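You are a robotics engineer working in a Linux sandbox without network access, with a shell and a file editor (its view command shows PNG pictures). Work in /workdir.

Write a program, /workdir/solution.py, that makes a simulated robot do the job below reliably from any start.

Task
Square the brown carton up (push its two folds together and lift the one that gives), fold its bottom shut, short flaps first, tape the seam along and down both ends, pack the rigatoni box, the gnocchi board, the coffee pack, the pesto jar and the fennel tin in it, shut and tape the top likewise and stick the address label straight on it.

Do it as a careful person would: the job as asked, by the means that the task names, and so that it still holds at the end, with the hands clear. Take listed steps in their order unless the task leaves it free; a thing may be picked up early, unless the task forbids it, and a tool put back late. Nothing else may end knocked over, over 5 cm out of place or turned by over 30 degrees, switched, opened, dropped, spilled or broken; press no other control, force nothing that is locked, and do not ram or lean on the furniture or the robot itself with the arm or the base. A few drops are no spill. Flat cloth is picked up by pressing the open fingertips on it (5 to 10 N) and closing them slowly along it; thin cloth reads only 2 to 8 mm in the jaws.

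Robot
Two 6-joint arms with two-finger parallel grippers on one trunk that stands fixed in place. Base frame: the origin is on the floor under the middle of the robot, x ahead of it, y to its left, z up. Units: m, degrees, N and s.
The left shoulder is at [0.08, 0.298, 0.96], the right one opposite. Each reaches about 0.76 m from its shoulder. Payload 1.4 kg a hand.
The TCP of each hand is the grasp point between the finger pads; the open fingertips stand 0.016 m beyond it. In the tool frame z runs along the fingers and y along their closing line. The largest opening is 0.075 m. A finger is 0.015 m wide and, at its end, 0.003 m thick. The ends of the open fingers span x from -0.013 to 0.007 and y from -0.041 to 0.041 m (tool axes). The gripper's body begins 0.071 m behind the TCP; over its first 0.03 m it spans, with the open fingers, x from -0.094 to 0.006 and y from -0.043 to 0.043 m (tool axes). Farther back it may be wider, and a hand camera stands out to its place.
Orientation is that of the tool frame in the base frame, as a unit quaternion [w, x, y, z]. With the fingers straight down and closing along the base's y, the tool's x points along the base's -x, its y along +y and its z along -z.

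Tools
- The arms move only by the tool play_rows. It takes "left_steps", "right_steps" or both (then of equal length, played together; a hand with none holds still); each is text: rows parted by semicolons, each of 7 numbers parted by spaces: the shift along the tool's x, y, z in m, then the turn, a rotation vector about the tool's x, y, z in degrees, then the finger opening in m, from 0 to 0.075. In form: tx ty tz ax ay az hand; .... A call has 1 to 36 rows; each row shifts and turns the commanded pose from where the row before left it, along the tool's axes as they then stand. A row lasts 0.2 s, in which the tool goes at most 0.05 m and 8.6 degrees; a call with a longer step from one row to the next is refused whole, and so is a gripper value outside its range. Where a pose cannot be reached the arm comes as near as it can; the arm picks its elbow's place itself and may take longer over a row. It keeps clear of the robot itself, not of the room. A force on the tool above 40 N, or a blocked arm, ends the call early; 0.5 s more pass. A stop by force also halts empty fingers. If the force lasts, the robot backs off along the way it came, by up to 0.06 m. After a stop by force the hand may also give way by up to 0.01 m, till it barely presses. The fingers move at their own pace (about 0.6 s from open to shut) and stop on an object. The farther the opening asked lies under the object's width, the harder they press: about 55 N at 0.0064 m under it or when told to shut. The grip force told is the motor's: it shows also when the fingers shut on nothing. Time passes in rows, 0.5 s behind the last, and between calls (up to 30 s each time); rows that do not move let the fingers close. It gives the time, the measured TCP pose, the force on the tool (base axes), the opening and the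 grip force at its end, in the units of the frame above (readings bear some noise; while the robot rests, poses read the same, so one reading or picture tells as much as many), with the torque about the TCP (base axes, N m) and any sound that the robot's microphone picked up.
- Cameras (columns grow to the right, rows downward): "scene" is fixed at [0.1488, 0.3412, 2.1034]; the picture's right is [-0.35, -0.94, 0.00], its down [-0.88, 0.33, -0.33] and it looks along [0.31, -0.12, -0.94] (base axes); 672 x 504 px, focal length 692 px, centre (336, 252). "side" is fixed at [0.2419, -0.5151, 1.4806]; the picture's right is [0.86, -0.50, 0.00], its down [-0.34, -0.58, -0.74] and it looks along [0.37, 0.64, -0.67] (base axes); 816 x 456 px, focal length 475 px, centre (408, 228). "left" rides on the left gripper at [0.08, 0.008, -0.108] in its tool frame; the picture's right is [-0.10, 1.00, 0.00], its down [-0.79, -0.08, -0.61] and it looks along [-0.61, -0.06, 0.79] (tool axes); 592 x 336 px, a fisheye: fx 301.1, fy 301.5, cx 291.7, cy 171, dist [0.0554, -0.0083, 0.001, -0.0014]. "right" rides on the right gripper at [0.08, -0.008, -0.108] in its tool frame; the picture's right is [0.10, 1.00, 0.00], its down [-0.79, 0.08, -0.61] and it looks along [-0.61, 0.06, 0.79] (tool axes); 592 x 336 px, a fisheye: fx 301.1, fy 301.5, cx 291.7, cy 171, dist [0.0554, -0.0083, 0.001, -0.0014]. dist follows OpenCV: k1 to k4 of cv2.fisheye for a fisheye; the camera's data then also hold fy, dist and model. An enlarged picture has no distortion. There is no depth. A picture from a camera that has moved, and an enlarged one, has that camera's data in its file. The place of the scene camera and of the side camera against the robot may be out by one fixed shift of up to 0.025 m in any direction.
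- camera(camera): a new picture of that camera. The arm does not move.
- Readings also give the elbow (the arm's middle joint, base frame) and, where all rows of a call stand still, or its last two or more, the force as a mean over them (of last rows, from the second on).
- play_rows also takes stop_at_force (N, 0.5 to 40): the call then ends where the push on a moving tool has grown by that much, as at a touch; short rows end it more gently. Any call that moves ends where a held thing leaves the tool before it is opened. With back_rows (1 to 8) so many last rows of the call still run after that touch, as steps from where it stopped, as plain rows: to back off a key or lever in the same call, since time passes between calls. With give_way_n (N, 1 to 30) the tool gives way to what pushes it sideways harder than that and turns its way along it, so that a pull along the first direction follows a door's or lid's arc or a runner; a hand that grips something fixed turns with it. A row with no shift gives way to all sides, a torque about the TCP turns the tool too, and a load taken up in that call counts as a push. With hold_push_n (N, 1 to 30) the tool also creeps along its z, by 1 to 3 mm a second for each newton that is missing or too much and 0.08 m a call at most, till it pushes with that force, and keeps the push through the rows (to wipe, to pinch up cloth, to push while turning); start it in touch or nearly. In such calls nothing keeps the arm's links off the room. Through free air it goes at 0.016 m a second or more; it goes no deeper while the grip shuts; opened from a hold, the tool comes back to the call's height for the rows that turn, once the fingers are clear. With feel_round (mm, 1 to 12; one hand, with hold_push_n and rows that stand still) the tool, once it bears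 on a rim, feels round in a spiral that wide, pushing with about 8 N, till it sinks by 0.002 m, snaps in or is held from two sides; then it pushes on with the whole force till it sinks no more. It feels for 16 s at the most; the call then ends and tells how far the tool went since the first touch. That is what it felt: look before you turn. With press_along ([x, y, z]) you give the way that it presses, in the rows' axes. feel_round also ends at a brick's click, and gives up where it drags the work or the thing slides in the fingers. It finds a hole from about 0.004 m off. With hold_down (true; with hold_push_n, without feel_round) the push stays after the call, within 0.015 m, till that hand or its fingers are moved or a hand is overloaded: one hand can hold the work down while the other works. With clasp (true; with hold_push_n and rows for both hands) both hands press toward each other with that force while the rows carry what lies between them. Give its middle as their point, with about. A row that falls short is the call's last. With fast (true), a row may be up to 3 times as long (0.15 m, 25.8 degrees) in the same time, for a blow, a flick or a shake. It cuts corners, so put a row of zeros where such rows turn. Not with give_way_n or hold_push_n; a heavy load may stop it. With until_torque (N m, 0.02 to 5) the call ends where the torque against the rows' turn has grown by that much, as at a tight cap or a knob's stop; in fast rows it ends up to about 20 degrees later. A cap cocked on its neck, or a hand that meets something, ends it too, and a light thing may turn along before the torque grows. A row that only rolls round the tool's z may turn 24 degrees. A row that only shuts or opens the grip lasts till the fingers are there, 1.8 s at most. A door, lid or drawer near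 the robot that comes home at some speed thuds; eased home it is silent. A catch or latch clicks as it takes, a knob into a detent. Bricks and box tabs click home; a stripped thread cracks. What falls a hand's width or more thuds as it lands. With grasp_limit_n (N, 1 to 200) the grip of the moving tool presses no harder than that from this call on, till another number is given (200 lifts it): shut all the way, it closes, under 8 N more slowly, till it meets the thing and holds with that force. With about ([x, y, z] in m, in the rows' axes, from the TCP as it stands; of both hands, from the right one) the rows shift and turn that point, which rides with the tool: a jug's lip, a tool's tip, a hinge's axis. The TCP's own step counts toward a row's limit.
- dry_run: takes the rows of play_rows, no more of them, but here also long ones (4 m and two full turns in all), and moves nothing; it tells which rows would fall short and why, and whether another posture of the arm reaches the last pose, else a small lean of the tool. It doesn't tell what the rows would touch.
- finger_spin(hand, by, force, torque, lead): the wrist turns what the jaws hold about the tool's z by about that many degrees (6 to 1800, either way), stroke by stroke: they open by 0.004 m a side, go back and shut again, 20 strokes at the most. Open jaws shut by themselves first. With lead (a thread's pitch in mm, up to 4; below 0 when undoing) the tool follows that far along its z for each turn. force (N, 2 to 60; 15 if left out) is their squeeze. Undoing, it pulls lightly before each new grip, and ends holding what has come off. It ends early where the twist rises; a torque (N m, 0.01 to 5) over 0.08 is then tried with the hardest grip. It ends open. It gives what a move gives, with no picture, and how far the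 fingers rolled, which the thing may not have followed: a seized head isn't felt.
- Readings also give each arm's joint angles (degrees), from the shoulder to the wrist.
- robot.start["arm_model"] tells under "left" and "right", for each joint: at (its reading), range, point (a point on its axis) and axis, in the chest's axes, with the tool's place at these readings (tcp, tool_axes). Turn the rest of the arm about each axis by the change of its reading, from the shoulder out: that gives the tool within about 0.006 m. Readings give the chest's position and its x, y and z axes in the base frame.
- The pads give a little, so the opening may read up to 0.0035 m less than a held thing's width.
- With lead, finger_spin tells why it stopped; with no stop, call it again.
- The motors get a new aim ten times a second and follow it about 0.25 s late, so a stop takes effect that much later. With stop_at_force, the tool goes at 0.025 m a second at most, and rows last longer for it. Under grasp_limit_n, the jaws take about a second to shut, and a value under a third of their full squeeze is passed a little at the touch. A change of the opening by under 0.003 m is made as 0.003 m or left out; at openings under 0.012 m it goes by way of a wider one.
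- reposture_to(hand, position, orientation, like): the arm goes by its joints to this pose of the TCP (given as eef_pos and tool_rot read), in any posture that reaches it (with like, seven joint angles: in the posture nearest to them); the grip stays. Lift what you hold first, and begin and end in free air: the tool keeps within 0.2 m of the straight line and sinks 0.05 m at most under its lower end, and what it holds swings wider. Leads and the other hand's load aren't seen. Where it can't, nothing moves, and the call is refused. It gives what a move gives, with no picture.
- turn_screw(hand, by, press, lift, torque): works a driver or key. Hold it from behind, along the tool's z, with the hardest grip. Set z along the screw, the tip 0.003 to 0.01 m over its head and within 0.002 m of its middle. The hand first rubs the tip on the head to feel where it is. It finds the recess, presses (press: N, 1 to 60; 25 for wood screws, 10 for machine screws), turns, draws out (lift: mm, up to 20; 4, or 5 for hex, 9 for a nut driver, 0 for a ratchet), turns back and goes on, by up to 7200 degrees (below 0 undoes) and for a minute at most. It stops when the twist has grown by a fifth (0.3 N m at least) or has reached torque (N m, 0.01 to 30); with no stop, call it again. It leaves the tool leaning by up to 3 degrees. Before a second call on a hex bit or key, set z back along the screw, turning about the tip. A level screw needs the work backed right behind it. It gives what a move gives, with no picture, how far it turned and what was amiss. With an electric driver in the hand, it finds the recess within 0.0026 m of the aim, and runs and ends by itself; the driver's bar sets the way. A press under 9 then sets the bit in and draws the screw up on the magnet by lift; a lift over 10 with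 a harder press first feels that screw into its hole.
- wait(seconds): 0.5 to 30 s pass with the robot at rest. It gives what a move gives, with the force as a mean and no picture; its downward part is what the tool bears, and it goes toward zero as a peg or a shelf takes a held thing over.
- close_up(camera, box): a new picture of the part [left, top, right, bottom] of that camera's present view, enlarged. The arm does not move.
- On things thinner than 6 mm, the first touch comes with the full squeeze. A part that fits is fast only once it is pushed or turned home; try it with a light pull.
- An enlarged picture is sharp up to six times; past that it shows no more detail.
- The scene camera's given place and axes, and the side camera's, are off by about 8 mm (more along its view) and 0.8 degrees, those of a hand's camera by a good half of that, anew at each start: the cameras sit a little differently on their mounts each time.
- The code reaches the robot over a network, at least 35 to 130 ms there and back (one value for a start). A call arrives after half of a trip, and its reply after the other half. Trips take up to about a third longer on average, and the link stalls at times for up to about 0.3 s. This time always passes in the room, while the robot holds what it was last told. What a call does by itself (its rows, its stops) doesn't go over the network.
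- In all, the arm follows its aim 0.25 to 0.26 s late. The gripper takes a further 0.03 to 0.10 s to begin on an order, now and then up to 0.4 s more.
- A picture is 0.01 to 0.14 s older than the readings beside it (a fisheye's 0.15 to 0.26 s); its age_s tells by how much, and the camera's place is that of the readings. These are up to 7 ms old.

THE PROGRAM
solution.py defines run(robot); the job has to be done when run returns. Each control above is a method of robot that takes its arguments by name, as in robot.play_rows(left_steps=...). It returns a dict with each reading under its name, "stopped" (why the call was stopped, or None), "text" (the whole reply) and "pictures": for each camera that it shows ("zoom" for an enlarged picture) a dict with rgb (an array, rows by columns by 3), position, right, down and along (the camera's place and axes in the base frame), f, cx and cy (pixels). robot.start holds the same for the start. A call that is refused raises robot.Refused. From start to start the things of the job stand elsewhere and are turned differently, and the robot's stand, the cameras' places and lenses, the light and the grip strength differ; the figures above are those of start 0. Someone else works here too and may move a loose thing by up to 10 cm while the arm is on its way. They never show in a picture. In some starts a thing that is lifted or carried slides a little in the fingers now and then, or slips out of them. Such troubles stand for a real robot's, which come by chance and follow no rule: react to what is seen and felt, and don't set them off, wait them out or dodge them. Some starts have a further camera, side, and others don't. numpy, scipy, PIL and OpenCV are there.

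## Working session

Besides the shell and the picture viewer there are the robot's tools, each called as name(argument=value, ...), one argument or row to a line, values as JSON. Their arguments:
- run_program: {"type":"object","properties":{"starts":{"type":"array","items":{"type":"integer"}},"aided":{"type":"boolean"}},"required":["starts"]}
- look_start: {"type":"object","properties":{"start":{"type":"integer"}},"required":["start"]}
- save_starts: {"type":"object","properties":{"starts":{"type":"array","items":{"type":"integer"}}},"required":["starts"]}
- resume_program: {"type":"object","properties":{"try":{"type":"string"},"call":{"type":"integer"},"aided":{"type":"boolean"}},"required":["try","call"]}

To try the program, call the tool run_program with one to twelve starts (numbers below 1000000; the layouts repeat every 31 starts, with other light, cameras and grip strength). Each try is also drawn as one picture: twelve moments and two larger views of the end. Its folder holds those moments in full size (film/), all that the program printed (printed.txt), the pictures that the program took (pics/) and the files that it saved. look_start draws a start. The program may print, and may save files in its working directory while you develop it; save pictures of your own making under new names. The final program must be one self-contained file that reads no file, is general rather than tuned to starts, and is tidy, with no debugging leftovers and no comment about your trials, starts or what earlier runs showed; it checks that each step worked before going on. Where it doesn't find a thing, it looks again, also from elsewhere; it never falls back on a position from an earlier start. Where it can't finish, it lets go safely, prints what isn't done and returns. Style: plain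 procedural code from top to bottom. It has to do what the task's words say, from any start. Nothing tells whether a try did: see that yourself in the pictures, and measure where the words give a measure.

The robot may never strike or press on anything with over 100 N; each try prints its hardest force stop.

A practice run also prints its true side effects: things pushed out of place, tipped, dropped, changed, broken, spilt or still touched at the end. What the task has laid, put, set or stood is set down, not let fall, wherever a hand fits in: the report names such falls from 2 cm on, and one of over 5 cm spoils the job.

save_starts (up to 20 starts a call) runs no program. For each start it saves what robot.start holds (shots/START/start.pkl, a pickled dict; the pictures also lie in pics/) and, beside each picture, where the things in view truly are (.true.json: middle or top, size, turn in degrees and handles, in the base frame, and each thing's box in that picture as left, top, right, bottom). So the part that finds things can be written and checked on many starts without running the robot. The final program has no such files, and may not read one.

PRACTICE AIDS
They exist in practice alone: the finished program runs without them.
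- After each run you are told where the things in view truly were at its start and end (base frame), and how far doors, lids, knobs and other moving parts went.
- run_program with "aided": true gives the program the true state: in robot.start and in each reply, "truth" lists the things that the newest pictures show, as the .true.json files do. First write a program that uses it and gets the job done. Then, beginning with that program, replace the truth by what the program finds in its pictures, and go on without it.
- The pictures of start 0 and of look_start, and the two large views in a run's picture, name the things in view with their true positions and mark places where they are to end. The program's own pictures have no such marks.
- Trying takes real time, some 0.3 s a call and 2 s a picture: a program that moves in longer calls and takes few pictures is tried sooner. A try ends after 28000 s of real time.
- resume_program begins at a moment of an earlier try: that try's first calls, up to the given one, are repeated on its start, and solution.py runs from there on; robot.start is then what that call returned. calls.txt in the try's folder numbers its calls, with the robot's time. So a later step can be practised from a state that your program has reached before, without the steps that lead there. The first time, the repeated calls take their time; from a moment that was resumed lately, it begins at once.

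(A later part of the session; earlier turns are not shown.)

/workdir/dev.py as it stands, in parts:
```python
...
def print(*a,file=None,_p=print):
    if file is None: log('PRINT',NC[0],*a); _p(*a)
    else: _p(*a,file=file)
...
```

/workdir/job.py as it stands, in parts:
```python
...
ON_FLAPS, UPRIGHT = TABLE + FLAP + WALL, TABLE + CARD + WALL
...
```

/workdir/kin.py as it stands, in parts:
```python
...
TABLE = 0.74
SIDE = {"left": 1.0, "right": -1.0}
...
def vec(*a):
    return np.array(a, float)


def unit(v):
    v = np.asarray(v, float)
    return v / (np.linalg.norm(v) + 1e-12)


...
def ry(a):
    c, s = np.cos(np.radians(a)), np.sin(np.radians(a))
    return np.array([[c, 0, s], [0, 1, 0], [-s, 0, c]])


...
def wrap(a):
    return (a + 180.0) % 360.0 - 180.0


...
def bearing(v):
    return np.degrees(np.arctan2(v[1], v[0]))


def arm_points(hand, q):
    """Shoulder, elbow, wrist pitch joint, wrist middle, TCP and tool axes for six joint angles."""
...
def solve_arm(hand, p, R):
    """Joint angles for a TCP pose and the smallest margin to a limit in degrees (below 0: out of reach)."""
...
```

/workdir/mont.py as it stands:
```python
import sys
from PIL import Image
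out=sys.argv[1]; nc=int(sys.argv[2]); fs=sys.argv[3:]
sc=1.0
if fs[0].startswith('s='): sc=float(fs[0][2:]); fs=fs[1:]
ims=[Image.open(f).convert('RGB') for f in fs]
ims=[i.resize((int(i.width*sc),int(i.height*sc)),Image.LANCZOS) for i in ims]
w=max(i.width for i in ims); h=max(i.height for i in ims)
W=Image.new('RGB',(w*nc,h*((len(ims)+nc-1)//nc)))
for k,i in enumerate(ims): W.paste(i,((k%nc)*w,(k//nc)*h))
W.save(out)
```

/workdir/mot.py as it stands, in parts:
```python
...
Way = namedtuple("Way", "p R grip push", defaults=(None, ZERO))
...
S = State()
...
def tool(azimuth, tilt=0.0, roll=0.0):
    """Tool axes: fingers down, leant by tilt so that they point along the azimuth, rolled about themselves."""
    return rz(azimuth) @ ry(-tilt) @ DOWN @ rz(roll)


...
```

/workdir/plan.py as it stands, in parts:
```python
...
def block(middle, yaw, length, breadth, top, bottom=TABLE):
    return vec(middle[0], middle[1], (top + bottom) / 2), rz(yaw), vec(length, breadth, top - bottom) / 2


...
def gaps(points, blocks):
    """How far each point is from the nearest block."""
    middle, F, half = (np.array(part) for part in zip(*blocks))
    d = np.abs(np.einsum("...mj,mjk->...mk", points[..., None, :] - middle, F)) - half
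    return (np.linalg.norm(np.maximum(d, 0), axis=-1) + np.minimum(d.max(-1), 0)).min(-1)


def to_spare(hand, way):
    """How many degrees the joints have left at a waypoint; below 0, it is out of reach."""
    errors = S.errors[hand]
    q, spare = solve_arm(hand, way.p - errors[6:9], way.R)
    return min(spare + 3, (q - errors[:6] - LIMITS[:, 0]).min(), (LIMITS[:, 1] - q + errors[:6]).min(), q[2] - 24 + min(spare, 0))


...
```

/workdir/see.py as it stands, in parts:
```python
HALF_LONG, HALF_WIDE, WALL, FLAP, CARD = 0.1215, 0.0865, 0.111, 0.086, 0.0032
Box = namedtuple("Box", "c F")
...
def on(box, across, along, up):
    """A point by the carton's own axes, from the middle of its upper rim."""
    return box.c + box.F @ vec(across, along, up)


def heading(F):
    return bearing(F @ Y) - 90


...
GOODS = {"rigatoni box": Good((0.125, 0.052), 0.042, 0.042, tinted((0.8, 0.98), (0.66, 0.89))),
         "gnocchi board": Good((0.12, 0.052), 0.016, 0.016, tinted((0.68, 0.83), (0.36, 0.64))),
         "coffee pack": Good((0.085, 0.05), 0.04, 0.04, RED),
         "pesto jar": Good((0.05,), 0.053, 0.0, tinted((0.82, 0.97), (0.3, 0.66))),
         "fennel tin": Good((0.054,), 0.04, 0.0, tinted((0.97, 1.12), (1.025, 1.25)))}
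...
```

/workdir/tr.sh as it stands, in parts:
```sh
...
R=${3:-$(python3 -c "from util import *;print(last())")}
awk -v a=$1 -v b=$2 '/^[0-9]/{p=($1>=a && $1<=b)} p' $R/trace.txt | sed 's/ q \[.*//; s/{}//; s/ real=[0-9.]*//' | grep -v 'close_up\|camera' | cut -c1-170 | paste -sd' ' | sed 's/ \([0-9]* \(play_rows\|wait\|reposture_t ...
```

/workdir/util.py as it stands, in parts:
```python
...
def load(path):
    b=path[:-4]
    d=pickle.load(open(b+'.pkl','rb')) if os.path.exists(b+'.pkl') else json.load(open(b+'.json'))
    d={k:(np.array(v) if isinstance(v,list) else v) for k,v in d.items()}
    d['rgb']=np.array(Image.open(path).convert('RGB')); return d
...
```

```bash
cd /workdir; cat e24.py; for r in 046 047; do grep -n -B6 -A3 "snap" runs/${r}_start9/trace.txt | cut -c1-230; cat runs/${r}_start9/log.txt | tail -12 | cut -c1-200; ls runs/${r}_start9/*.png; done
```

```text
def run(robot):
    restore(robot); PEEK[0]=('wall','half','top','over','down','c0','c52','c62','c72','c82','up','back','STOP'); box=true_box()
    shift_carton(box,Box(vec(0.42,-0.12,box.c[2]),rz(48)))
    play({'left':[tip(vec(0.33,0.15,1.08),tool(-42,40),0.07)]})
    roll=vec(0.589,-0.493,0.769)+rz(10)@ROLL_MIDDLE
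    S.held=fetch_gun(roll,10); log('held',S.held); gun(); mark('gun')
    box=true_box(48); hold_flaps(box); mark('hold')
    S.box=box=lay_tape(box)
    end=0.1335; e=roller_along(box); log('e',e)
    play({'right':[gun_way(box,e,-0.062,42,-2),gun_way(box,e+0.006,-0.066,42)]},step=0.006); peek('c0')
    for al,off,up in ((52,0.008,-0.068),(62,0.012,-0.07),(72,0.015,-0.072),(82,0.018,-0.074),(82,0.03,-0.09)):
        play({'right':[gun_way(box,e+off,up,al)]},step=0.006,swing=4); peek('c%d'%al)
    play({'left':[beside_seam(box,0.004),beside_seam(box,0.05),drawn_back(beside_seam(box,0.05),0.15)]})
    play({'right':[gun_way(box,e+0.04,-0.03,70),gun_way(box,e+0.04,0.06,60)]}); peek('up'); mark('cut')
    shot('left1','left'); shot('right1','right')
    return_gun(roll,10,S.held); gun(); peek('back'); shot('scene1','scene',box.c,0.3); mark('back')
45-76 close_up t=160.6 real=1.6 {'camera': 'side', 'box': [212, 135, 601, 353]}
46-77 play_rows t=164.3 real=14.1 {}
47-    r cmd [ 0.52  -0.205  0.879] err [-97.  76.  57.] rot [16. 16.  5.] ff [-6.  5.  0.] F [-2.  1.  5.] w 0.0229 q [-7.6, 21.9, 0.0, 78.6, 29.1, 22.5, -5.0]
48-    !! None ['heard: rip']
49-78 play_rows t=168.0 real=16.0 {}
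50-    r cmd [ 0.427 -0.125  0.879] err [-50.  64.  56.] rot [13.  8.  4.] ff [-5.  6. -3.] F [ 6. -4. 18.] w 0.0229 q [3.4, -1.2, 0.0, 107.6, 5.7, 34.0, 4.8]
51:    !! None ['heard: snap']
52-79 play_rows t=169.2 real=5.7 {}
53-    r cmd [ 0.421 -0.12   0.897] err [-53.  58.  43.] rot [12.  9.  4.] ff [-6.  6. -3.] F [1. 0. 6.] w 0.0218 q [4.7, -2.0, 0.0, 104.9, 11.7, 36.4, 3.3]
54-80 play_rows t=170.4 real=6.6 {}
MARK top call 101 t 203.9
p08_over bbf=90.2 btf=0.8 bw=91.4 fbf=90.3 lbf=90.0 ltf=0.0 lw=88.6 rbf=90.0 rw=88.6 {'centre': [0.362, -0.185, 0.881], 'yaw': -41.0, 'tilt': 90}
p09_down bbf=90.2 btf=0.8 bw=91.4 fbf=90.2 lbf=90.0 ltf=0.0 lw=88.6 rbf=90.0 rw=88.6 {'centre': [0.362, -0.185, 0.881], 'yaw': -41.0, 'tilt': 90}
MARK down call 111 t 221.1
e 0.0112146002948935
p10_c0 bbf=90.3 btf=0.8 bw=91.4 fbf=90.2 lbf=90.0 ltf=0.0 lw=88.6 rbf=90.0 rw=88.6 {'centre': [0.362, -0.185, 0.881], 'yaw': -41.0, 'tilt': 90}
p11_c52 bbf=90.3 btf=0.8 bw=91.4 fbf=90.3 lbf=90.0 ltf=0.0 lw=88.6 rbf=90.0 rw=88.6 {'centre': [0.364, -0.184, 0.881], 'yaw': -41.0, 'tilt': 90}
p12_c62 bbf=90.3 btf=0.8 bw=91.4 fbf=90.3 lbf=90.0 ltf=0.0 lw=88.6 rbf=90.0 rw=88.6 {'centre': [0.364, -0.183, 0.881], 'yaw': -41.0, 'tilt': 90}
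p13_c72 bbf=90.3 btf=0.8 bw=91.4 fbf=90.3 lbf=90.0 ltf=0.0 lw=88.6 rbf=90.0 rw=88.6 {'centre': [0.369, -0.178, 0.881], 'yaw': -41.0, 'tilt': 90}
p14_c82 bbf=90.3 btf=0.8 bw=91.4 fbf=90.3 lbf=90.0 ltf=0.0 lw=88.6 rbf=90.0 rw=88.6 {'centre': [0.377, -0.168, 0.879], 'yaw': -41.0, 'tilt': 90}
p15_c82 bbf=90.3 btf=0.8 bw=91.4 fbf=90.3 lbf=90.0 ltf=0.0 lw=88.6 rbf=90.0 rw=88.6 {'centre': [0.38, -0.165, 0.878], 'yaw': -41.0, 'tilt': 90}
MARK cut call 123 t 234.9
runs/046_start9/film.png
runs/046_start9/p01_clasp.png
runs/046_start9/p02_turned.png
runs/046_start9/p03_ready.png
runs/046_start9/p04_wall.png
runs/046_start9/p05_half.png
runs/046_start9/p06_leftoff.png
runs/046_start9/p07_top.png
runs/046_start9/p08_over.png
runs/046_start9/p09_down.png
runs/046_start9/p10_c0.png
runs/046_start9/p11_c52.png
runs/046_start9/p12_c62.png
runs/046_start9/p13_c72.png
runs/046_start9/p14_c82.png
runs/046_start9/p15_c82.png
127-113 close_up t=218.7 real=1.4 {'camera': 'side', 'box': [212, 135, 601, 353]}
128-114 play_rows t=220.5 real=8.5 {}
129-    r cmd [ 0.292 -0.01   0.847] err [ 5. 46. 37.] rot [ 8. -3.  3.] ff [0. 0. 0.] F [-3.  2.  6.] w 0.0218 q [54.0, -24.7, 0.0, 135.3, -9.2, 92.4, -3.2]
130-115 close_up t=220.5 real=1.8 {'camera': 'side', 'box': [212, 135, 601, 353]}
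131-116 play_rows t=223.5 real=12.0 {}
132-    l cmd [0.468 0.069 1.05 ] err [-2. -2. -1.] rot [ 0.  0. -0.] ff [0. 0. 0.] F [ 0. -0.  1.] w 0.0000 q [11.9, 33.0, 0.0, 57.5, 75.1, 25.4, -73.4]
133:    !! None ['heard: snap']
134-117 play_rows t=225.3 real=9.0 {}
135-    r cmd [ 0.284 -0.003  0.997] err [-3.  2.  0.] rot [0. 0. 0.] ff [0. 0. 0.] F [  0.  -4. -10.] w 0.0218 q [80.1, -13.4, 0.0, 99.0, 25.8, 127.8, -15.6]
136-118 close_up t=225.3 real=1.5 {'camera': 'side', 'box': [212, 135, 601, 353]}
e 0.13236954633703069
p09_c0 bbf=90.3 btf=0.5 bw=91.3 fbf=90.2 lbf=90.0 ltf=0.0 lw=88.7 rbf=90.0 rw=88.7 {'centre': [0.363, -0.186, 0.881], 'yaw': -41.0, 'tilt': 90}
p10_c52 bbf=90.3 btf=0.5 bw=91.3 fbf=90.2 lbf=90.0 ltf=0.0 lw=88.7 rbf=90.0 rw=88.7 {'centre': [0.363, -0.186, 0.881], 'yaw': -41.0, 'tilt': 90}
p11_c62 bbf=90.3 btf=0.5 bw=91.3 fbf=90.2 lbf=90.0 ltf=0.0 lw=88.8 rbf=90.0 rw=88.7 {'centre': [0.363, -0.186, 0.881], 'yaw': -41.0, 'tilt': 90}
p12_c72 bbf=90.3 btf=0.5 bw=91.2 fbf=90.2 lbf=90.0 ltf=0.0 lw=88.8 rbf=90.0 rw=88.8 {'centre': [0.365, -0.184, 0.881], 'yaw': -41.0, 'tilt': 90}
p13_c82 bbf=90.3 btf=0.5 bw=91.2 fbf=90.2 lbf=90.0 ltf=0.0 lw=88.8 rbf=90.0 rw=88.8 {'centre': [0.365, -0.185, 0.881], 'yaw': -41.0, 'tilt': 90}
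p14_c82 bbf=90.3 btf=0.5 bw=91.2 fbf=90.2 lbf=90.0 ltf=0.0 lw=88.8 rbf=90.0 rw=88.8 {'centre': [0.365, -0.185, 0.881], 'yaw': -41.0, 'tilt': 90}
p15_up bbf=90.3 btf=1.2 bw=91.2 fbf=90.2 lbf=90.0 ltf=-0.0 lw=88.8 rbf=90.0 rw=88.8 {'centre': [0.394, -0.221, 0.881], 'yaw': -38.0, 'tilt': 90}
MARK cut call 118 t 225.3
gun {'centre': [0.444, -0.463, 0.769], 'yaw': 21.0, 'tilt': 0} w 0.0699 F [ 0.4  0.6 -2.8] M [-0.06, 0.0, -0.04] FL [-0.4 -1.   0. ] ['red tape gun']
p16_back bbf=90.3 btf=1.2 bw=91.2 fbf=90.2 ftf=-0.8 lbf=90.0 ltf=-0.0 lw=88.8 rbf=90.0 rtf=0.0 rw=88.8 {'centre': [0.394, -0.221, 0.881], 'yaw': -38.0, 'tilt': 90}
MARK back call 127 t 247.1
runs/047_start9/film.png
runs/047_start9/left1.png
runs/047_start9/p04_wall.png
runs/047_start9/p05_half.png
runs/047_start9/p06_top.png
runs/047_start9/p07_over.png
runs/047_start9/p08_down.png
runs/047_start9/p09_c0.png
runs/047_start9/p10_c52.png
runs/047_start9/p11_c62.png
runs/047_start9/p12_c72.png
runs/047_start9/p13_c82.png
runs/047_start9/p14_c82.png
runs/047_start9/p15_up.png
runs/047_start9/p16_back.png
runs/047_start9/right1.png
runs/047_start9/scene1.png
```

```bash
cd /workdir; python3 mont.py v/m.png 2 s=0.8 runs/047_start9/p08_down.png runs/047_start9/p12_c72.png runs/047_start9/left1.png runs/047_start9/p16_back.png; awk '/^[0-9]/{p=($1>=98 && $1<=116)} p' runs/047_start9/trace.txt | grep -v close_up | sed 's/ q \[.*//; s/real=[0-9.]*//; s/play_rows//' | cut -c1-150 | paste -sd' ' | sed 's/ \([0-9]*  t=\)/\n\1/g; s/  */ /g'
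```

```text
99 t=204.7 {} l cmd [ 0.457 -0.067 0.941] err [ 5. -2. -3.] rot [-0. -2. 1.] ff [ -3. 3. -22.] F [ 0. -1. 20.] w 0.0000 r cmd [ 0.313 -0.029 0.925] err [ 1. -5. 3.] rot [-0. -1. -1.] ff [ 6. -5. -1.] F [-6. 4. -5.] w 0.0218 !! None ['heard: rip']
100 t=205.7 {} r cmd [ 0.316 -0.031 0.917] err [-1. -0. 2.] rot [ 1. -0. -1.] ff [ 7. -4. -2.] F [-6. 7. -2.] w 0.0218 !! None ['heard: rip']
101 t=207.0 {} r cmd [ 0.316 -0.031 0.897] err [-1. 0. 1.] rot [ 1. -0. -1.] ff [ 7. -4. -2.] F [-5. 4. -1.] w 0.0218 !! None ['heard: rip']
102 t=208.2 {} r cmd [ 0.315 -0.03 0.877] err [-1. 0. 1.] rot [ 1. -0. -1.] ff [ 7. -4. -2.] F [-3. 4. -1.] w 0.0218
104 t=210.3 {} r cmd [ 0.31 -0.025 0.871] err [-1. 0. 2.] rot [-0. -0. 0.] ff [0. 0. 0.] F [ 0. -0. -1.] w 0.0218
106 t=212.5 {} r cmd [ 0.308 -0.024 0.869] err [ 0. -1. 1.] rot [-0. -0. 0.] ff [0. 0. 0.] F [-0. 1. -6.] w 0.0218
108 t=214.4 {} r cmd [ 0.305 -0.021 0.867] err [-4. 14. 4.] rot [2. 0. 1.] ff [0. 0. 0.] F [-5. 1. -5.] w 0.0218
110 t=216.6 {} r cmd [ 0.303 -0.02 0.865] err [-5. 30. 14.] rot [ 5. -0. 2.] ff [0. 0. 0.] F [-3. 6. 2.] w 0.0218
112 t=218.7 {} r cmd [ 0.301 -0.018 0.863] err [-4. 40. 28.] rot [ 7. -1. 3.] ff [0. 0. 0.] F [-2. 6. 5.] w 0.0218
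114 t=220.5 {} r cmd [ 0.292 -0.01 0.847] err [ 5. 46. 37.] rot [ 8. -3. 3.] ff [0. 0. 0.] F [-3. 2. 6.] w 0.0218
116 t=223.5 {} l cmd [0.468 0.069 1.05 ] err [-2. -2. -1.] rot [ 0. 0. -0.] ff [0. 0. 0.] F [ 0. -0. 1.] w 0.0000 !! None ['heard: snap']
```

View /workdir/v/m.png

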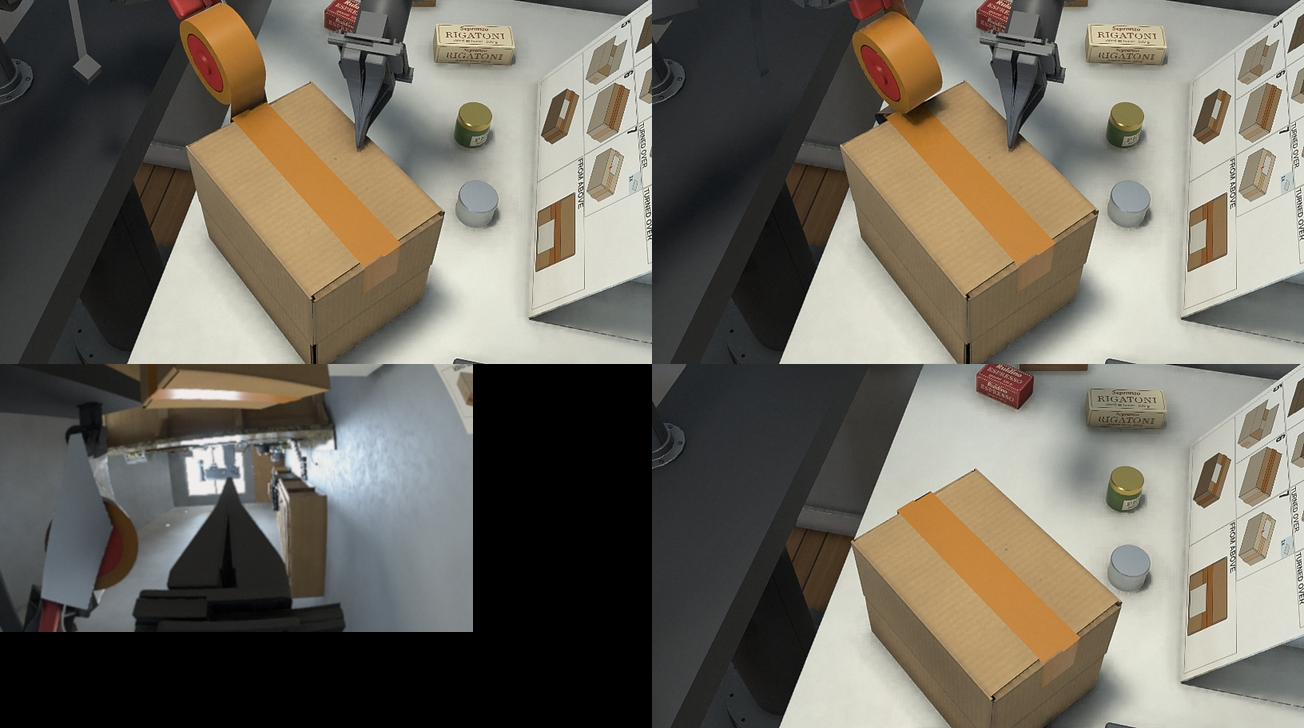

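```bash
cd /workdir; export OMP_NUM_THREADS=1 OPENBLAS_NUM_THREADS=1; cat > t.py <<'E'
import json,glob
exec(''.join(open(f).read() for f in open('parts.txt').read().split()))
def things(n):
    T={}
    for x in glob.glob('/workdir/shots/%d/pics/*.true.json'%n): T.update({t['name']:t for t in json.load(open(x))['things']})
    return T
for n in range(31):
    T=things(n); s='%2d '%n
    for g in GOODS:
        p=vec(*T[g]['centre']); l=p-vec(0.06,0.3,0); r=p-vec(0.06,-0.3,0)
        s+='| %2.0f,%3.0f L%2.0f R%2.0f'%(p[0]*100,p[1]*100,100*np.hypot(*l[:2]),100*np.hypot(*r[:2]))+(' %3.0f'%(wrap(2*(T[g]['yaw']-bearing(l)))/2) if len(GOODS[g].size)>1 else '')
    print(s)
print(T['rigatoni box'],T['gnocchi board'])
E
python3 t.py
```

```text
 0 | 39, 34 L33 R72  47| 68, 38 L62 R92  -6| 51, 47 L48 R89  36| 55, 24 L49 R72| 70, 46 L66 R99
 1 | 50,  8 L50 R58  65| 48, 35 L42 R77  62| 43, 20 L38 R62 -79| 63, 15 L59 R72| 58, 32 L52 R81
 2 | 37, 24 L32 R62  25| 40, 37 L35 R75 -57| 52, 24 L47 R71 -69| 66, 24 L60 R81| 53, 43 L48 R87
 3 | 39, 36 L33 R74 -88| 66, 36 L60 R89  25| 52, 45 L49 R89 -75| 60, 18 L55 R73| 74, 15 L69 R81
 4 | 60, 28 L54 R79  74| 37, 40 L33 R77  58| 59, -5 L64 R59  29| 58, 46 L55 R93| 32, 29 L26 R64
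 5 | 32, 29 L26 R64 -68| 55, 23 L50 R73  86| 48, 40 L43 R82 -59| 35, 15 L33 R53| 45, 22 L40 R65
 6 | 42, 20 L37 R61 -56| 56, 33 L50 R80  -0| 30, 32 L24 R66 -33| 47,  8 L47 R56| 56, 22 L50 R72
 7 | 37, 14 L35 R53  38| 42, 26 L36 R67  13| 63, -4 L66 R62  84| 57, 33 L51 R81| 57, 21 L52 R72
 8 | 37, 26 L31 R64 -64| 60,  8 L58 R66  21| 48, 12 L45 R59 -58| 65, -6 L69 R64| 59, 35 L53 R84
 9 | 59, 32 L53 R82   7| 46, 44 L42 R84  -8| 39, 34 L33 R72 -27| 60, 14 L57 R70| 62,  1 L63 R64
10 | 40, 31 L34 R70 -64| 67, 44 L63 R96  65| 52, 25 L46 R72 -47| 36, 43 L32 R79| 58, 43 L54 R90
11 | 42, 46 L40 R85  72| 65, 26 L59 R81  46| 64, 40 L58 R90  71| 37, 30 L31 R68| 50, 32 L44 R76
12 | 63, 30 L57 R82 -46| 41, 35 L35 R74   5| 62, 14 L58 R71  70| 66, -5 L70 R65| 47, 20 L42 R65
13 | 34, 19 L30 R57 -66| 48, 46 L45 R87 -14| 62, 37 L56 R87  16| 57, 20 L52 R72| 40, 36 L34 R74
14 | 46, 32 L40 R74  86| 69, 19 L64 R80 -11| 66, 32 L60 R86 -82| 47, 46 L44 R86| 56, 47 L53 R92
15 | 39, 32 L33 R70 -49| 59, 20 L54 R73 -78| 50, 15 L46 R63  77| 33, 20 L29 R57| 49, 29 L43 R73
16 | 50,-18 L65 R46  61| 62, -7 L67 R61  31| 33,-46 L80 R31  49| 40, -8 L51 R40| 28,  2 L36 R39
17 | 35, 26 L29 R63 -12| 55, 35 L49 R81  32| 66, -5 L69 R65 -70| 44, 15 L40 R59| 65, 18 L60 R76
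18 | 33, 35 L27 R70 -14| 41, 44 L37 R82 -32| 46, 28 L40 R71   4| 55, 26 L49 R75| 34, 12 L33 R50
19 | 34, 20 L30 R57   9| 31, 35 L25 R70  38| 46, 23 L41 R66 -54| 28, 12 L29 R48| 44, 35 L38 R75
20 | 47, 36 L42 R78  15| 63, 38 L58 R89  32| 54, 19 L49 R69 -25| 42, 16 L38 R58| 34, 26 L28 R63
21 | 37, 26 L32 R64  68| 56, 34 L50 R81 -62| 49, 21 L44 R66  78| 36, 14 L34 R54| 59, 21 L54 R74
22 | 62, 21 L57 R76  78| 45, 34 L39 R75  19| 59, 39 L54 R87  -3| 30, 32 L24 R66| 53, 25 L47 R72
23 | 57, 18 L53 R70  11| 61, 32 L55 R83  73| 62, -1 L64 R63 -70| 34, 41 L30 R76| 37, 19 L33 R58
24 | 29, 16 L27 R52  31| 23, 32 L17 R65 -77| 51, 19 L46 R67 -78| 49, 32 L43 R75| 34, 31 L28 R67
25 | 41, 34 L35 R73  73| 59, 37 L53 R85 -33| 72, -0 L73 R72 -18| 74, 33 L68 R92| 69, 14 L65 R77
26 | 51, 10 L49 R60 -73| 46, 34 L40 R75  -6| 46, 22 L41 R66  27| 36, 13 L35 R53| 35, 24 L29 R61
27 | 30, 36 L24 R70  77| 64, 42 L59 R93  66| 45, 43 L42 R83 -31| 47, 22 L42 R66| 30, 22 L26 R57
28 | 66, 34 L60 R88  87| 35, 26 L30 R63 -57| 58, 11 L55 R66 -51| 51, 34 L45 R78| 50, 45 L47 R87
29 | 39, 30 L33 R69  80| 57, 22 L52 R73  77| 37, 17 L34 R56  75| 62, -4 L66 R62| 34, 42 L31 R78
30 | 33, 18 L29 R55 -42| 45, 26 L39 R68 -78| 51, 44 L47 R87  90| 63, 26 L57 R80| 54, 29 L48 R76
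{'name': 'rigatoni box', 'centre': [0.328, 0.179, 0.761], 'size': [0.125, 0.052, 0.042], 'yaw': -66.0, 'tilt': 0, 'foot_top_z': [0.74, 0.782], 'box': [196, 0, 333, 106]} {'name': 'gnocchi board', 'centre': [0.453, 0.261, 0.748], 'size': [0.12, 0.052, 0.016], 'yaw': -84.0, 'tilt': 0, 'foot_top_z': [0.74, 0.756], 'box': [292, 115, 391, 172]}
```

```bash
cd /workdir; export OMP_NUM_THREADS=1 OPENBLAS_NUM_THREADS=1; cat > slot.py <<'E'
import itertools
exec(''.join(open(f).read() for f in open('parts.txt').read().split()))
S.errors={h:np.zeros(15) for h in SIDE}
def room(hand,way,box):
    q=solve_arm(hand,way.p,way.R)[0]; sh,el,pi,wr,_,_=arm_points(hand,q); half=way.grip/2
    P=[]
    for s in (1,-1):
        for x,y,z in [(0.007,half+0.004,0.016),(-0.013,half+0.004,0.016),(-0.003,half+0.031,-0.06),(-0.08,half+0.031,-0.06),(0.006,0.047,-0.071),(-0.094,0.047,-0.071),(0.006,0.047,-0.101),(-0.094,0.047,-0.101)]:
            P.append((x,s*y,z,0))
    P+=[(-0.044,0,-0.125,0.032),(-0.044,0,-0.166,0.035),(0.08,0.008*SIDE[hand],-0.108,0.02)]
    P=np.array(P); motor=wr+0.065*unit(np.cross(np.cross(Z,pi-sh),pi-wr))
    pts=np.vstack([way.p+P[:,:3]@way.R.T,motor,np.linspace(pi,el,9)]); r=np.r_[P[:,3],0.03,[0.04]*9]
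    walls=[block(on(box,s*0.0865,0,0),heading(box.F),0.003,0.243,box.c[2]+FLAP) for s in (1,-1)]+[block(on(box,0,s*0.1215,0),heading(box.F),0.173,0.003,box.c[2]+FLAP) for s in (1,-1)]
    g=gaps(pts,walls)-r
    L=(pts[:19]-box.c)@box.F; ins=np.minimum(0.085-np.abs(L[:,0]),0.12-np.abs(L[:,1]))-r[:19]
    g[:19]=np.where(L[:,2]<FLAP,ins,g[:19])
    return g.min(),g.argmin()
if __name__=='__main__':
  for c in ((0.42,-0.17),(0.46,-0.17),(0.38,-0.2)):
    box=Box(vec(*c,UPRIGHT),np.eye(3)); print(c)
    for name,across,along,z,grip in (('long far',.036,.04,.03,.062),('long near',-.03,.04,.025,.06),('long near',-.02,.04,.025,.06),('round far',.034,-.065,.03,.064),('round near',-.03,-.065,.03,.064),('round near',-.02,-.065,.03,.064)):
        best=[]
        for az,tilt,lean in itertools.product((90,-90),range(-10,46,5),range(-30,31,5)):
            R=ry(-lean)@tool(az,tilt); w=Way(vec(c[0]+across,c[1]+along,TABLE+0.006+z),R,grip)
            g=min(room('right',w._replace(p=w.p+u*Z),box) for u in (0,0.05,0.1)); sp=min(to_spare('right',w._replace(p=w.p+u*Z)) for u in (0,0.1,0.2))
            if sp>2: best.append((round(min(g[0]*1000,12)-0.1*abs(lean)-0.02*tilt,1),round(g[0]*1000),int(g[1]),az,tilt,lean,round(sp)))
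        print(name,across,sorted(best)[::-1][:3])
E
python3 slot.py
```

```text
(0.42, -0.17)
long far 0.036 [(np.float64(7.7), 10, 8, 90, 20, 20, 41), (np.float64(7.3), 10, 10, 90, 25, 20, 43), (np.float64(7.0), 10, 8, 90, 20, 25, 48)]
long near -0.03 [(np.float64(-1.3), -1, 2, 90, 10, -5, 7), (np.float64(-1.4), -1, 2, 90, 15, -5, 10), (np.float64(-1.7), -1, 2, 90, 20, -5, 13)]
long near -0.02 [(np.float64(3.7), 4, 2, 90, 15, 0, 16), (np.float64(3.6), 4, 2, 90, 20, 0, 19), (np.float64(3.5), 4, 2, 90, 25, 0, 21)]
round far 0.034 [(np.float64(7.9), 11, 0, -90, 35, 25, 3), (np.float64(6.5), 9, 5, -90, 30, 20, 7), (np.float64(6.5), 9, 2, -90, 35, 20, 3)]
round near -0.03 [(np.float64(-8.5), -8, 10, -90, 25, 0, 3), (np.float64(-9.4), -9, 5, -90, 20, 0, 5), (np.float64(-16.0), -15, 11, -90, 20, 5, 11)]
round near -0.02 [(np.float64(-0.7), 0, 5, -90, 25, 0, 2), (np.float64(-6.4), -5, 11, -90, 25, 5, 8), (np.float64(-6.9), -6, 11, -90, 30, 5, 5)]
(0.46, -0.17)
long far 0.036 [(np.float64(7.7), 10, 8, 90, 20, 20, 37), (np.float64(7.3), 10, 10, 90, 25, 20, 40), (np.float64(7.0), 10, 8, 90, 20, 25, 45)]
long near -0.03 [(np.float64(-1.4), -1, 2, 90, 15, -5, 5), (np.float64(-1.7), -1, 2, 90, 20, -5, 8), (np.float64(-1.9), -1, 2, 90, 25, -5, 10)]
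long near -0.02 [(np.float64(3.7), 4, 2, 90, 15, 0, 11), (np.float64(3.6), 4, 2, 90, 20, 0, 14), (np.float64(3.5), 4, 2, 90, 25, 0, 17)]
round far 0.034 [(np.float64(7.9), 11, 0, -90, 35, 25, 5), (np.float64(6.5), 9, 5, -90, 30, 20, 9), (np.float64(6.5), 9, 2, -90, 35, 20, 6)]
round near -0.03 [(np.float64(-9.4), -9, 5, -90, 20, 0, 2), (np.float64(-16.0), -15, 11, -90, 20, 5, 9), (np.float64(-16.4), -15, 11, -90, 25, 5, 6)]
round near -0.02 [(np.float64(-6.4), -5, 11, -90, 25, 5, 6), (np.float64(-6.9), -6, 11, -90, 30, 5, 3), (np.float64(-9.9), -9, 5, -90, 20, 5, 8)]
(0.38, -0.2)
long far 0.036 [(np.float64(7.7), 10, 8, 90, 20, 20, 42), (np.float64(7.3), 10, 10, 90, 25, 20, 43), (np.float64(7.0), 10, 8, 90, 20, 25, 40)]
long near -0.03 [(np.float64(-1.3), -1, 2, 90, 10, -5, 12), (np.float64(-1.4), -1, 2, 90, 15, -5, 14), (np.float64(-1.7), -1, 2, 90, 20, -5, 16)]
long near -0.02 [(np.float64(3.7), 4, 2, 90, 15, 0, 19), (np.float64(3.6), 4, 2, 90, 20, 0, 21), (np.float64(3.5), 4, 2, 90, 25, 0, 23)]
round far 0.034 [(np.float64(7.9), 11, 0, -90, 35, 25, 6), (np.float64(6.5), 9, 5, -90, 30, 20, 11), (np.float64(6.5), 9, 2, -90, 35, 20, 7)]
round near -0.03 [(np.float64(-8.5), -8, 10, -90, 25, 0, 7), (np.float64(-8.6), -8, 10, -90, 30, 0, 4), (np.float64(-9.4), -9, 5, -90, 20, 0, 8)]
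round near -0.02 [(np.float64(1.4), 2, 10, -90, 30, 0, 4), (np.float64(-0.7), 0, 5, -90, 25, 0, 6), (np.float64(-6.4), -5, 11, -90, 25, 5, 12)]
```

```bash
cd /workdir; for r in 036 037; do grep -B7 "snap" runs/${r}_start9/trace.txt | grep -v close_up | sed 's/ q \[.*//; s/real=[0-9.]*//; s/play_rows//; s/  */ /g' | cut -c1-150; ls runs/${r}_start9/ | tr '\n' ' '; done; ls start0/pics v | head -80 | tr '\n' ' '
```

```text
103 t=203.4 {}
 r cmd [ 0.411 -0.136 0.956] err [-1. 0. 1.] rot [ 0. 0. -1.] ff [ 3. 1. -3.] F [-2. -3. -9.] w 0.0218
105 t=204.8 {}
 r cmd [ 0.411 -0.133 0.958] err [-7. -8. -9.] rot [-1. 2. -1.] ff [ 4. 1. -8.] F [-2. -3. -7.] w 0.0218
106 t=205.9 {}
 r cmd [ 0.412 -0.113 0.948] err [ 2. -2. -0.] rot [-0. -0. -1.] ff [ 4. 1. -8.] F [-1. -1. 2.] w 0.0218
 !! None ['heard: snap, rip']
calls.txt film film.png log.txt mark_end.pkl mark_mid.pkl mark_off.pkl pics printed.txt solution.py states.pkl t1.pkl t1.png t2.pkl t2.png t2s.pkl t2s.png t3.pkl t3.png t4.pkl t4.png t4s.pkl t4s.png trace.txt 116 t=220.2 {}
 r cmd [ 0.416 -0.038 0.996] err [-7. -7. -9.] rot [-2. 1. 0.] ff [ 2. 1. -4.] F [-2. -3. -8.] w 0.0218
118 t=222.0 {}
 r cmd [ 0.416 -0.038 1.026] err [ 0. -0. -0.] rot [ 0. -0. -0.] ff [ 2. 1. -2.] F [ -3. -3. -10.] w 0.0218
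119 t=223.2 {}
 r cmd [ 0.416 -0.038 1.057] err [ 1. 0. -2.] rot [ 0. -0. -0.] ff [ 2. 1. -2.] F [-2. -3. -9.] w 0.0218
 !! None ['heard: snap']
calls.txt film film.png log.txt mark_hop.pkl mark_top.pkl pics printed.txt solution.py states.pkl t0.pkl t0.png t1.pkl t1.png t2.pkl t2.png t3.pkl t3.png trace.txt u15.pkl u15.png u6.pkl u6.png start0/pics: 000_left.json 000_left.png 000_right.json 000_right.png 000_scene.json 000_scene.png 000_side.json 000_side.png  v: a.png b.png lay.png m.png m0.png m1.png m2.png m3.png 
```

```bash
cd /workdir; tail -22 runs/037_start9/solution.py | cut -c1-200; python3 mont.py v/m.png 2 s=0.7 runs/037_start9/t1.png runs/037_start9/t3.png runs/037_start9/u6.png runs/037_start9/u15.png; grep -n -i "blade" *.py runs/03[0-9]*/solution.py runs/04*/solution.py | cut -c1-200 | head -5
```

```text
    return vec(*t['centre'][:2],z)+F@vec(0.0865,0,0),F
def anchor(hand,way):
    p,R=command(hand,way); q=Rot.from_matrix(R).as_quat()
    r=call('reposture_to',hand=hand,position=[float(v) for v in p],orientation=[float(q[3]),float(q[0]),float(q[1]),float(q[2])])
    S.sent[hand],S.cmd[hand]=(p,R),way._replace(grip=S.cmd[hand].grip)
    pp,RR=pose(hand); log('anchor',hand,((pp-way.p)*1000).round(1),turn_of(RR@way.R.T).round(1),S.last['time_s'],r['text'][-300:] if r['stopped'] else '')
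def run(robot):
    restore(robot)
    F=rz(-3); c=vec(0.416,-0.033,0.9365); az=87
    def R(e,z,al,pe=0,pz=0): return at(c+F@vec(0,e,z),az,al,F@vec(0,pe,pz))
    e0=-0.1215-0.006; o=c+F@vec(0,e0,-0.03)
    guide({'right':[R(e0,z,100,8) for z in (-0.05,-0.035,-0.02,-0.01,-0.004)]},step=0.008); shot('t0','side',c+F@vec(0,-0.1,0),0.12)
    w=S.cmd['right']; drag=effort('right')*vec(1,0,1); e1=(F.T@(contact('right')-c))[1]; log(e1,drag)
    play({'right':[R(e1,0.0,100,3)._replace(push=drag+3*Y),R(e1+0.004,0.012,100)._replace(push=drag+1.5*Y),R(e1+0.016,0.014,100)._replace(push=drag*vec(1,0,0)+2*Y)]},step=0.004); shot('t1','side',c+F@
    guide({'right':[R(e,0.012,100,0,-8) for e in (e1+0.018,-0.095,-0.08)]},step=0.012); shot('t2','side',c+F@vec(0,-0.1,0),0.15); mark('top')
    for a,b in ((-0.08,-0.065),(-0.05,-0.02)):
        play({'right':[R(a,0.018,100),R(b,0.018,100,2)]},step=0.008)
        guide({'right':[R(e,0.012,100,0,-8) for e in (b,b+0.015)]},step=0.012)
    shot('t3','side',c,0.22); mark('hop')
    for z in (0.03,0.06,0.09,0.12,0.15):
        guide({'right':[R(-0.005,z,100)]},step=0.012)
        if z in (0.06,0.15): shot('u%d'%(z*100),'side',c+0.05*Z,0.25)
```

View /workdir/v/m.png

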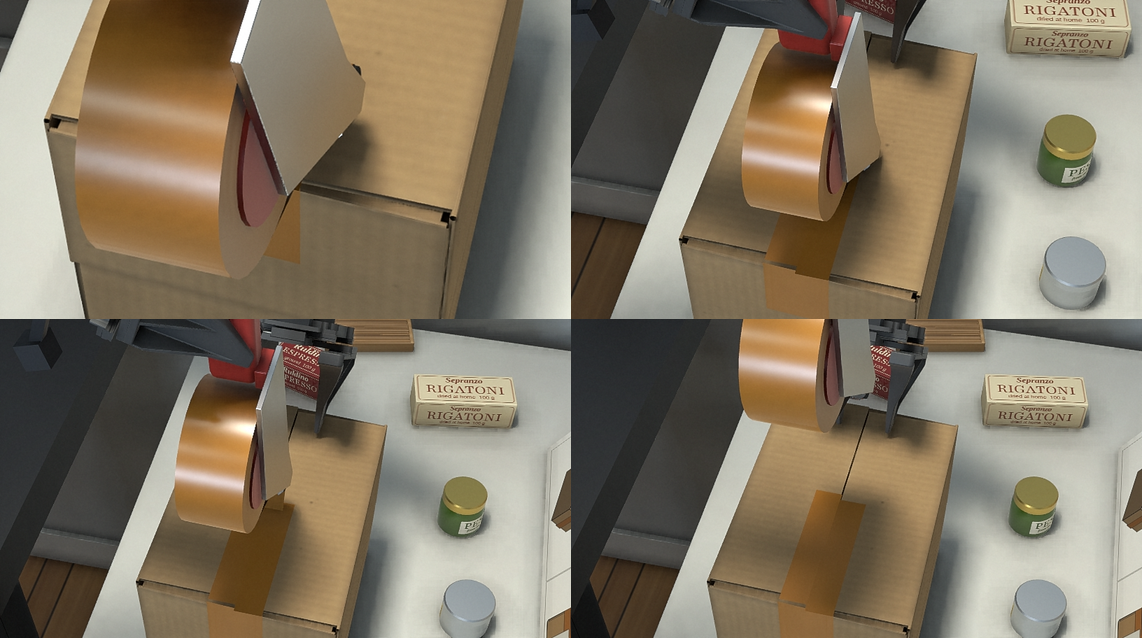

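```bash
cd /workdir; cat e25.py; ls runs | tail -22 | tr '\n' ' '; grep -l "label" runs/04[89]*/log.txt runs/05[01]*/log.txt | head
```

```text
REST=vec(25,-55,130,75,90,0)
def joint_path(h,q1,grip=None,n=6):
    q0=solve_arm(h,*S.cmd[h][:2])[0]
    return [Way(*arm_points(h,q0+(np.array(q1)-q0)*(i+1)/n)[4:],grip) for i in range(n)]
def calposes(h,C,yaw,n):
    rng=np.random.default_rng(3+(h=='left')); s=SIDE[h]; L=[]
    e=rz(yaw+180)@X; d=rz(yaw+90)@X
    corners=[C+a*e+b*d for a,b in((0.12,0.142),(0.12,-0.142),(-0.29,-0.142),(-0.29,0.142))]
    pts=np.concatenate([np.linspace(corners[i],corners[(i+1)%4],10) for i in range(4)])
    M=C-0.085*e
    while len(L)<n:
        p=M+vec(rng.uniform(-0.15,0.1),s*rng.uniform(-0.05,0.28),rng.uniform(0.15,0.3))
        az=np.degrees(np.arctan2(p[1]-0.3*s,p[0]-0.06))
        R=rz(az)@ry(-rng.uniform(-15,45))@rx(rng.uniform(-45,45))@DOWN@rz(rng.uniform(-100,100))
        q,m=solve_arm(h,p,R)
        if m<6 or p[0]>0.56 or p[0]<0.26: continue
        cam=p+R@vec(0.08,0.008*s,-0.108)
        if cam[2]<0.93 or cam[0]<0.2: continue
        pic=dict(position=cam,right=R@vec(-0.1*s,0.995,0),down=R@vec(-0.787,-0.08*s,-0.612),along=R@vec(-0.61,-0.06*s,0.79),f=301,cx=292,cy=171,model='fisheye',dist=[0.055,-0.008,0,0])
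        uv=project(pic,pts); ok=(uv[:,0]>5)&(uv[:,0]<587)&(uv[:,1]>5)&((uv[:,1]<140)|((uv[:,1]<280)&((abs(uv[:,0]-292)>(uv[:,1]-60))|(abs(uv[:,0]-292)<60))))
        if (ok.reshape(4,10).sum(1)>=3).sum()<3 or ok.sum()<22: continue
        L.append(q)
    o=[L.pop(0)]
    while L: o.append(L.pop(np.argmin([np.abs(x-o[-1]).max() for x in L])))
    return o
def handpic(h,name,**k):
    p=call('camera',camera=h)['pictures'][h]; p.update(k,q=S.last[h+'_joint angles'],pose=read_pose(h),w=width(h),ft=np.r_[force(h),S.last[h+'_moment']]); save(p,name)
def run(robot):
    begin(robot); STRICT[0]=False; TRUTH.update({t['name']:t for t in robot.start['truth']})
    play({h:joint_path(h,REST,0.075) for h in SIDE},step=0.04,rest=2)
    shot('scene','scene'); shot('side','side'); shot('scenez','scene',vec(0.5,0.22,0.76),0.33)
    for h in SIDE: handpic(h,'rest_'+h)
    T=dict(TRUTH); pickle.dump(T,open('truth.pkl','wb'))
    C=vec(*T['brown carton']['centre'][:2],0.74); yaw=T['brown carton']['yaw']
    shot('scenec','scene',C-0.085*rz(yaw+180)@X,0.33)
    for h in SIDE:
        for k,q in enumerate(calposes(h,C,yaw,11)):
            q0=solve_arm(h,*S.cmd[h][:2])[0]
            if k==0: play({h:joint_path(h,(q0+q)/2+vec(0,-10,-15,0,0,0),n=3)},step=0.04,swing=8)
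            play({h:joint_path(h,q)},step=0.04,swing=8,rest=2)
            handpic(h,'c_%s_%02d'%(h,k),prev=q0,qcmd=q)
        play({h:joint_path(h,(REST+q)/2+vec(0,-10,-15,0,0,0),n=3)},step=0.04,swing=8)
        play({h:joint_path(h,REST)},step=0.04,swing=8)
    if abs(C[0]-0.41)+abs(C[1]+0.045)<0.003:
        for k,(R,g) in enumerate([(tool(-30),0.06),(tool(60),0.06),(tool(-30),0.0)]):
            play({'right':swing_path('right',Way(vec(0.42,-0.2,0.88),R,g))},rest=3); shot('geo%d'%k,'side',vec(0.42,-0.2,0.96),0.2)
            pickle.dump(pose('right'),open('geo%d_pose.pkl'%k,'wb'))
    # label
    t=T['address label']; Lc=vec(*t['centre']); az=t['yaw']+90; u=rz(az)@X
    roll=max((90,-90),key=lambda r: solve_arm('right',Lc-0.045*u,tool(az,85,r))[1]); R=tool(az,85,roll)
    at=lambda back,up,g,R=R: tip(Lc-back*u+up*Z,R,g)
    log('label',Lc,az,roll,solve_arm('right',*at(0.038,0,0)[:2]),solve_arm('right',*at(0.15,0.1,0)[:2]))
    play({'right':swing_path('right',at(0.12,0.12,0.03))+[at(0.085,0.0,0.03)]},rest=1)
    handpic('right','l0')
    play({'right':[at(0.037,0,0.03)]},step=0.01,rest=1); handpic('right','l1')
    play({'right':[at(0.037,0,0)]},rest=4); shot('l2','side',Lc-0.05*u,0.16)
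    play({'right':[at(0.06,0.008,0)]},step=0.006,rest=1); shot('l3','side',Lc-0.05*u,0.16); log(TRUTH['address label'],force('right'))
    play({'right':[at(0.14,0.03,0)]},step=0.01,rest=1); shot('l4','side',Lc-0.08*u,0.16); log(TRUTH['address label'],force('right'))
    play({'right':[at(0.17,0.07,0)]},step=0.01,rest=3); shot('l5','side',Lc-0.1*u,0.16); log(TRUTH['address label'],tip_at('right'),width('right')); handpic('right','l6')
    mark('label')
048_start28 048_start3 048_start5 048_start7 048_start9 049_start0 049_start14 049_start18 049_start28 049_start3 049_start9 050_start9 051_start14 051_start18 051_start28 051_start3 051_start9 052_start14 052_start18 052_start28 052_start9 053_start9 runs/048_start0/log.txt
runs/048_start10/log.txt
runs/048_start14/log.txt
runs/048_start19/log.txt
runs/048_start24/log.txt
runs/048_start28/log.txt
runs/048_start3/log.txt
runs/048_start5/log.txt
runs/048_start7/log.txt
runs/048_start9/log.txt
```

```bash
cd /workdir; ls runs/048_start9/l*.png runs/049_start9/l*.png 2>/dev/null| tr '\n' ' '; tail -12 runs/049_start9/solution.py | cut -c1-220; d=runs/049_start9; [ -f $d/l5.png ] || d=runs/048_start9; python3 mont.py v/m.png 3 s=0.55 $d/l[0-6].png; tail -5 $d/log.txt | cut -c1-250
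```

```text
runs/048_start9/l0.png runs/048_start9/l1.png runs/048_start9/l2.png runs/048_start9/l3.png runs/048_start9/l4.png runs/048_start9/l5.png runs/048_start9/l6.png         goal=free_spot(lying((0.43,-0.05),0),lambda b: tipping(b,hold)); shift_carton(box,goal); box=need(locate(goal),'sh')[0]
    goal=free_spot(Box(vec(0.42,-0.04,ON_FLAPS),np.eye(3)),folding,(0,-10,10))
    tip_over(box,goal,hold)
    box=need(locate(goal),'stand')[0]; mark('stand')
    fold_flaps(box)
    box=need(locate(box,(45,45,60,60)),'fold')[0]; mark('fold')
    goal=free_spot(Box(vec(0.42,-0.12,ON_FLAPS),rz(48)),taping,(0,-5,5))
    shift_carton(box,goal,7)
    box=need(locate(goal,(45,45,60,60)),'turn')[0]; mark('turn')
    S.around=[carton_block(box)]; S.gun=find_gun(True); log('gun',S.gun,TRUTH.get('red tape gun') and gauge(TRUTH['red tape gun']['centre'])+rz(10)@vec(0.037,0.0074,0))
    fetch_gun(); mark('gun')
    hold_flaps(box); lay_tape(box)
EASED right call 72 [ 0.4791 -0.297   0.8464] [  -9.   54.  151. -110.   81.   89.] 25deg 0mm
{'name': 'address label', 'centre': [0.517, -0.297, 0.807], 'size': [0.076, 0.114, 0.0], 'yaw': -90.0, 'tilt': 45, 'foot_top_z': [0.768, 0.846]} [ 2.8  0.7 -4.9]
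EASED right call 74 [ 0.4491 -0.297   0.8864] [ -10.   42.  162. -109.   80.   89.] 24deg 0mm
{'name': 'address label', 'centre': [0.49, -0.299, 0.85], 'size': [0.076, 0.114, 0.0], 'yaw': -91.0, 'tilt': 42, 'foot_top_z': [0.812, 0.887]} [ 0.4645 -0.3012  0.8786] 0.0004
MARK label call 76 t 113.6
```

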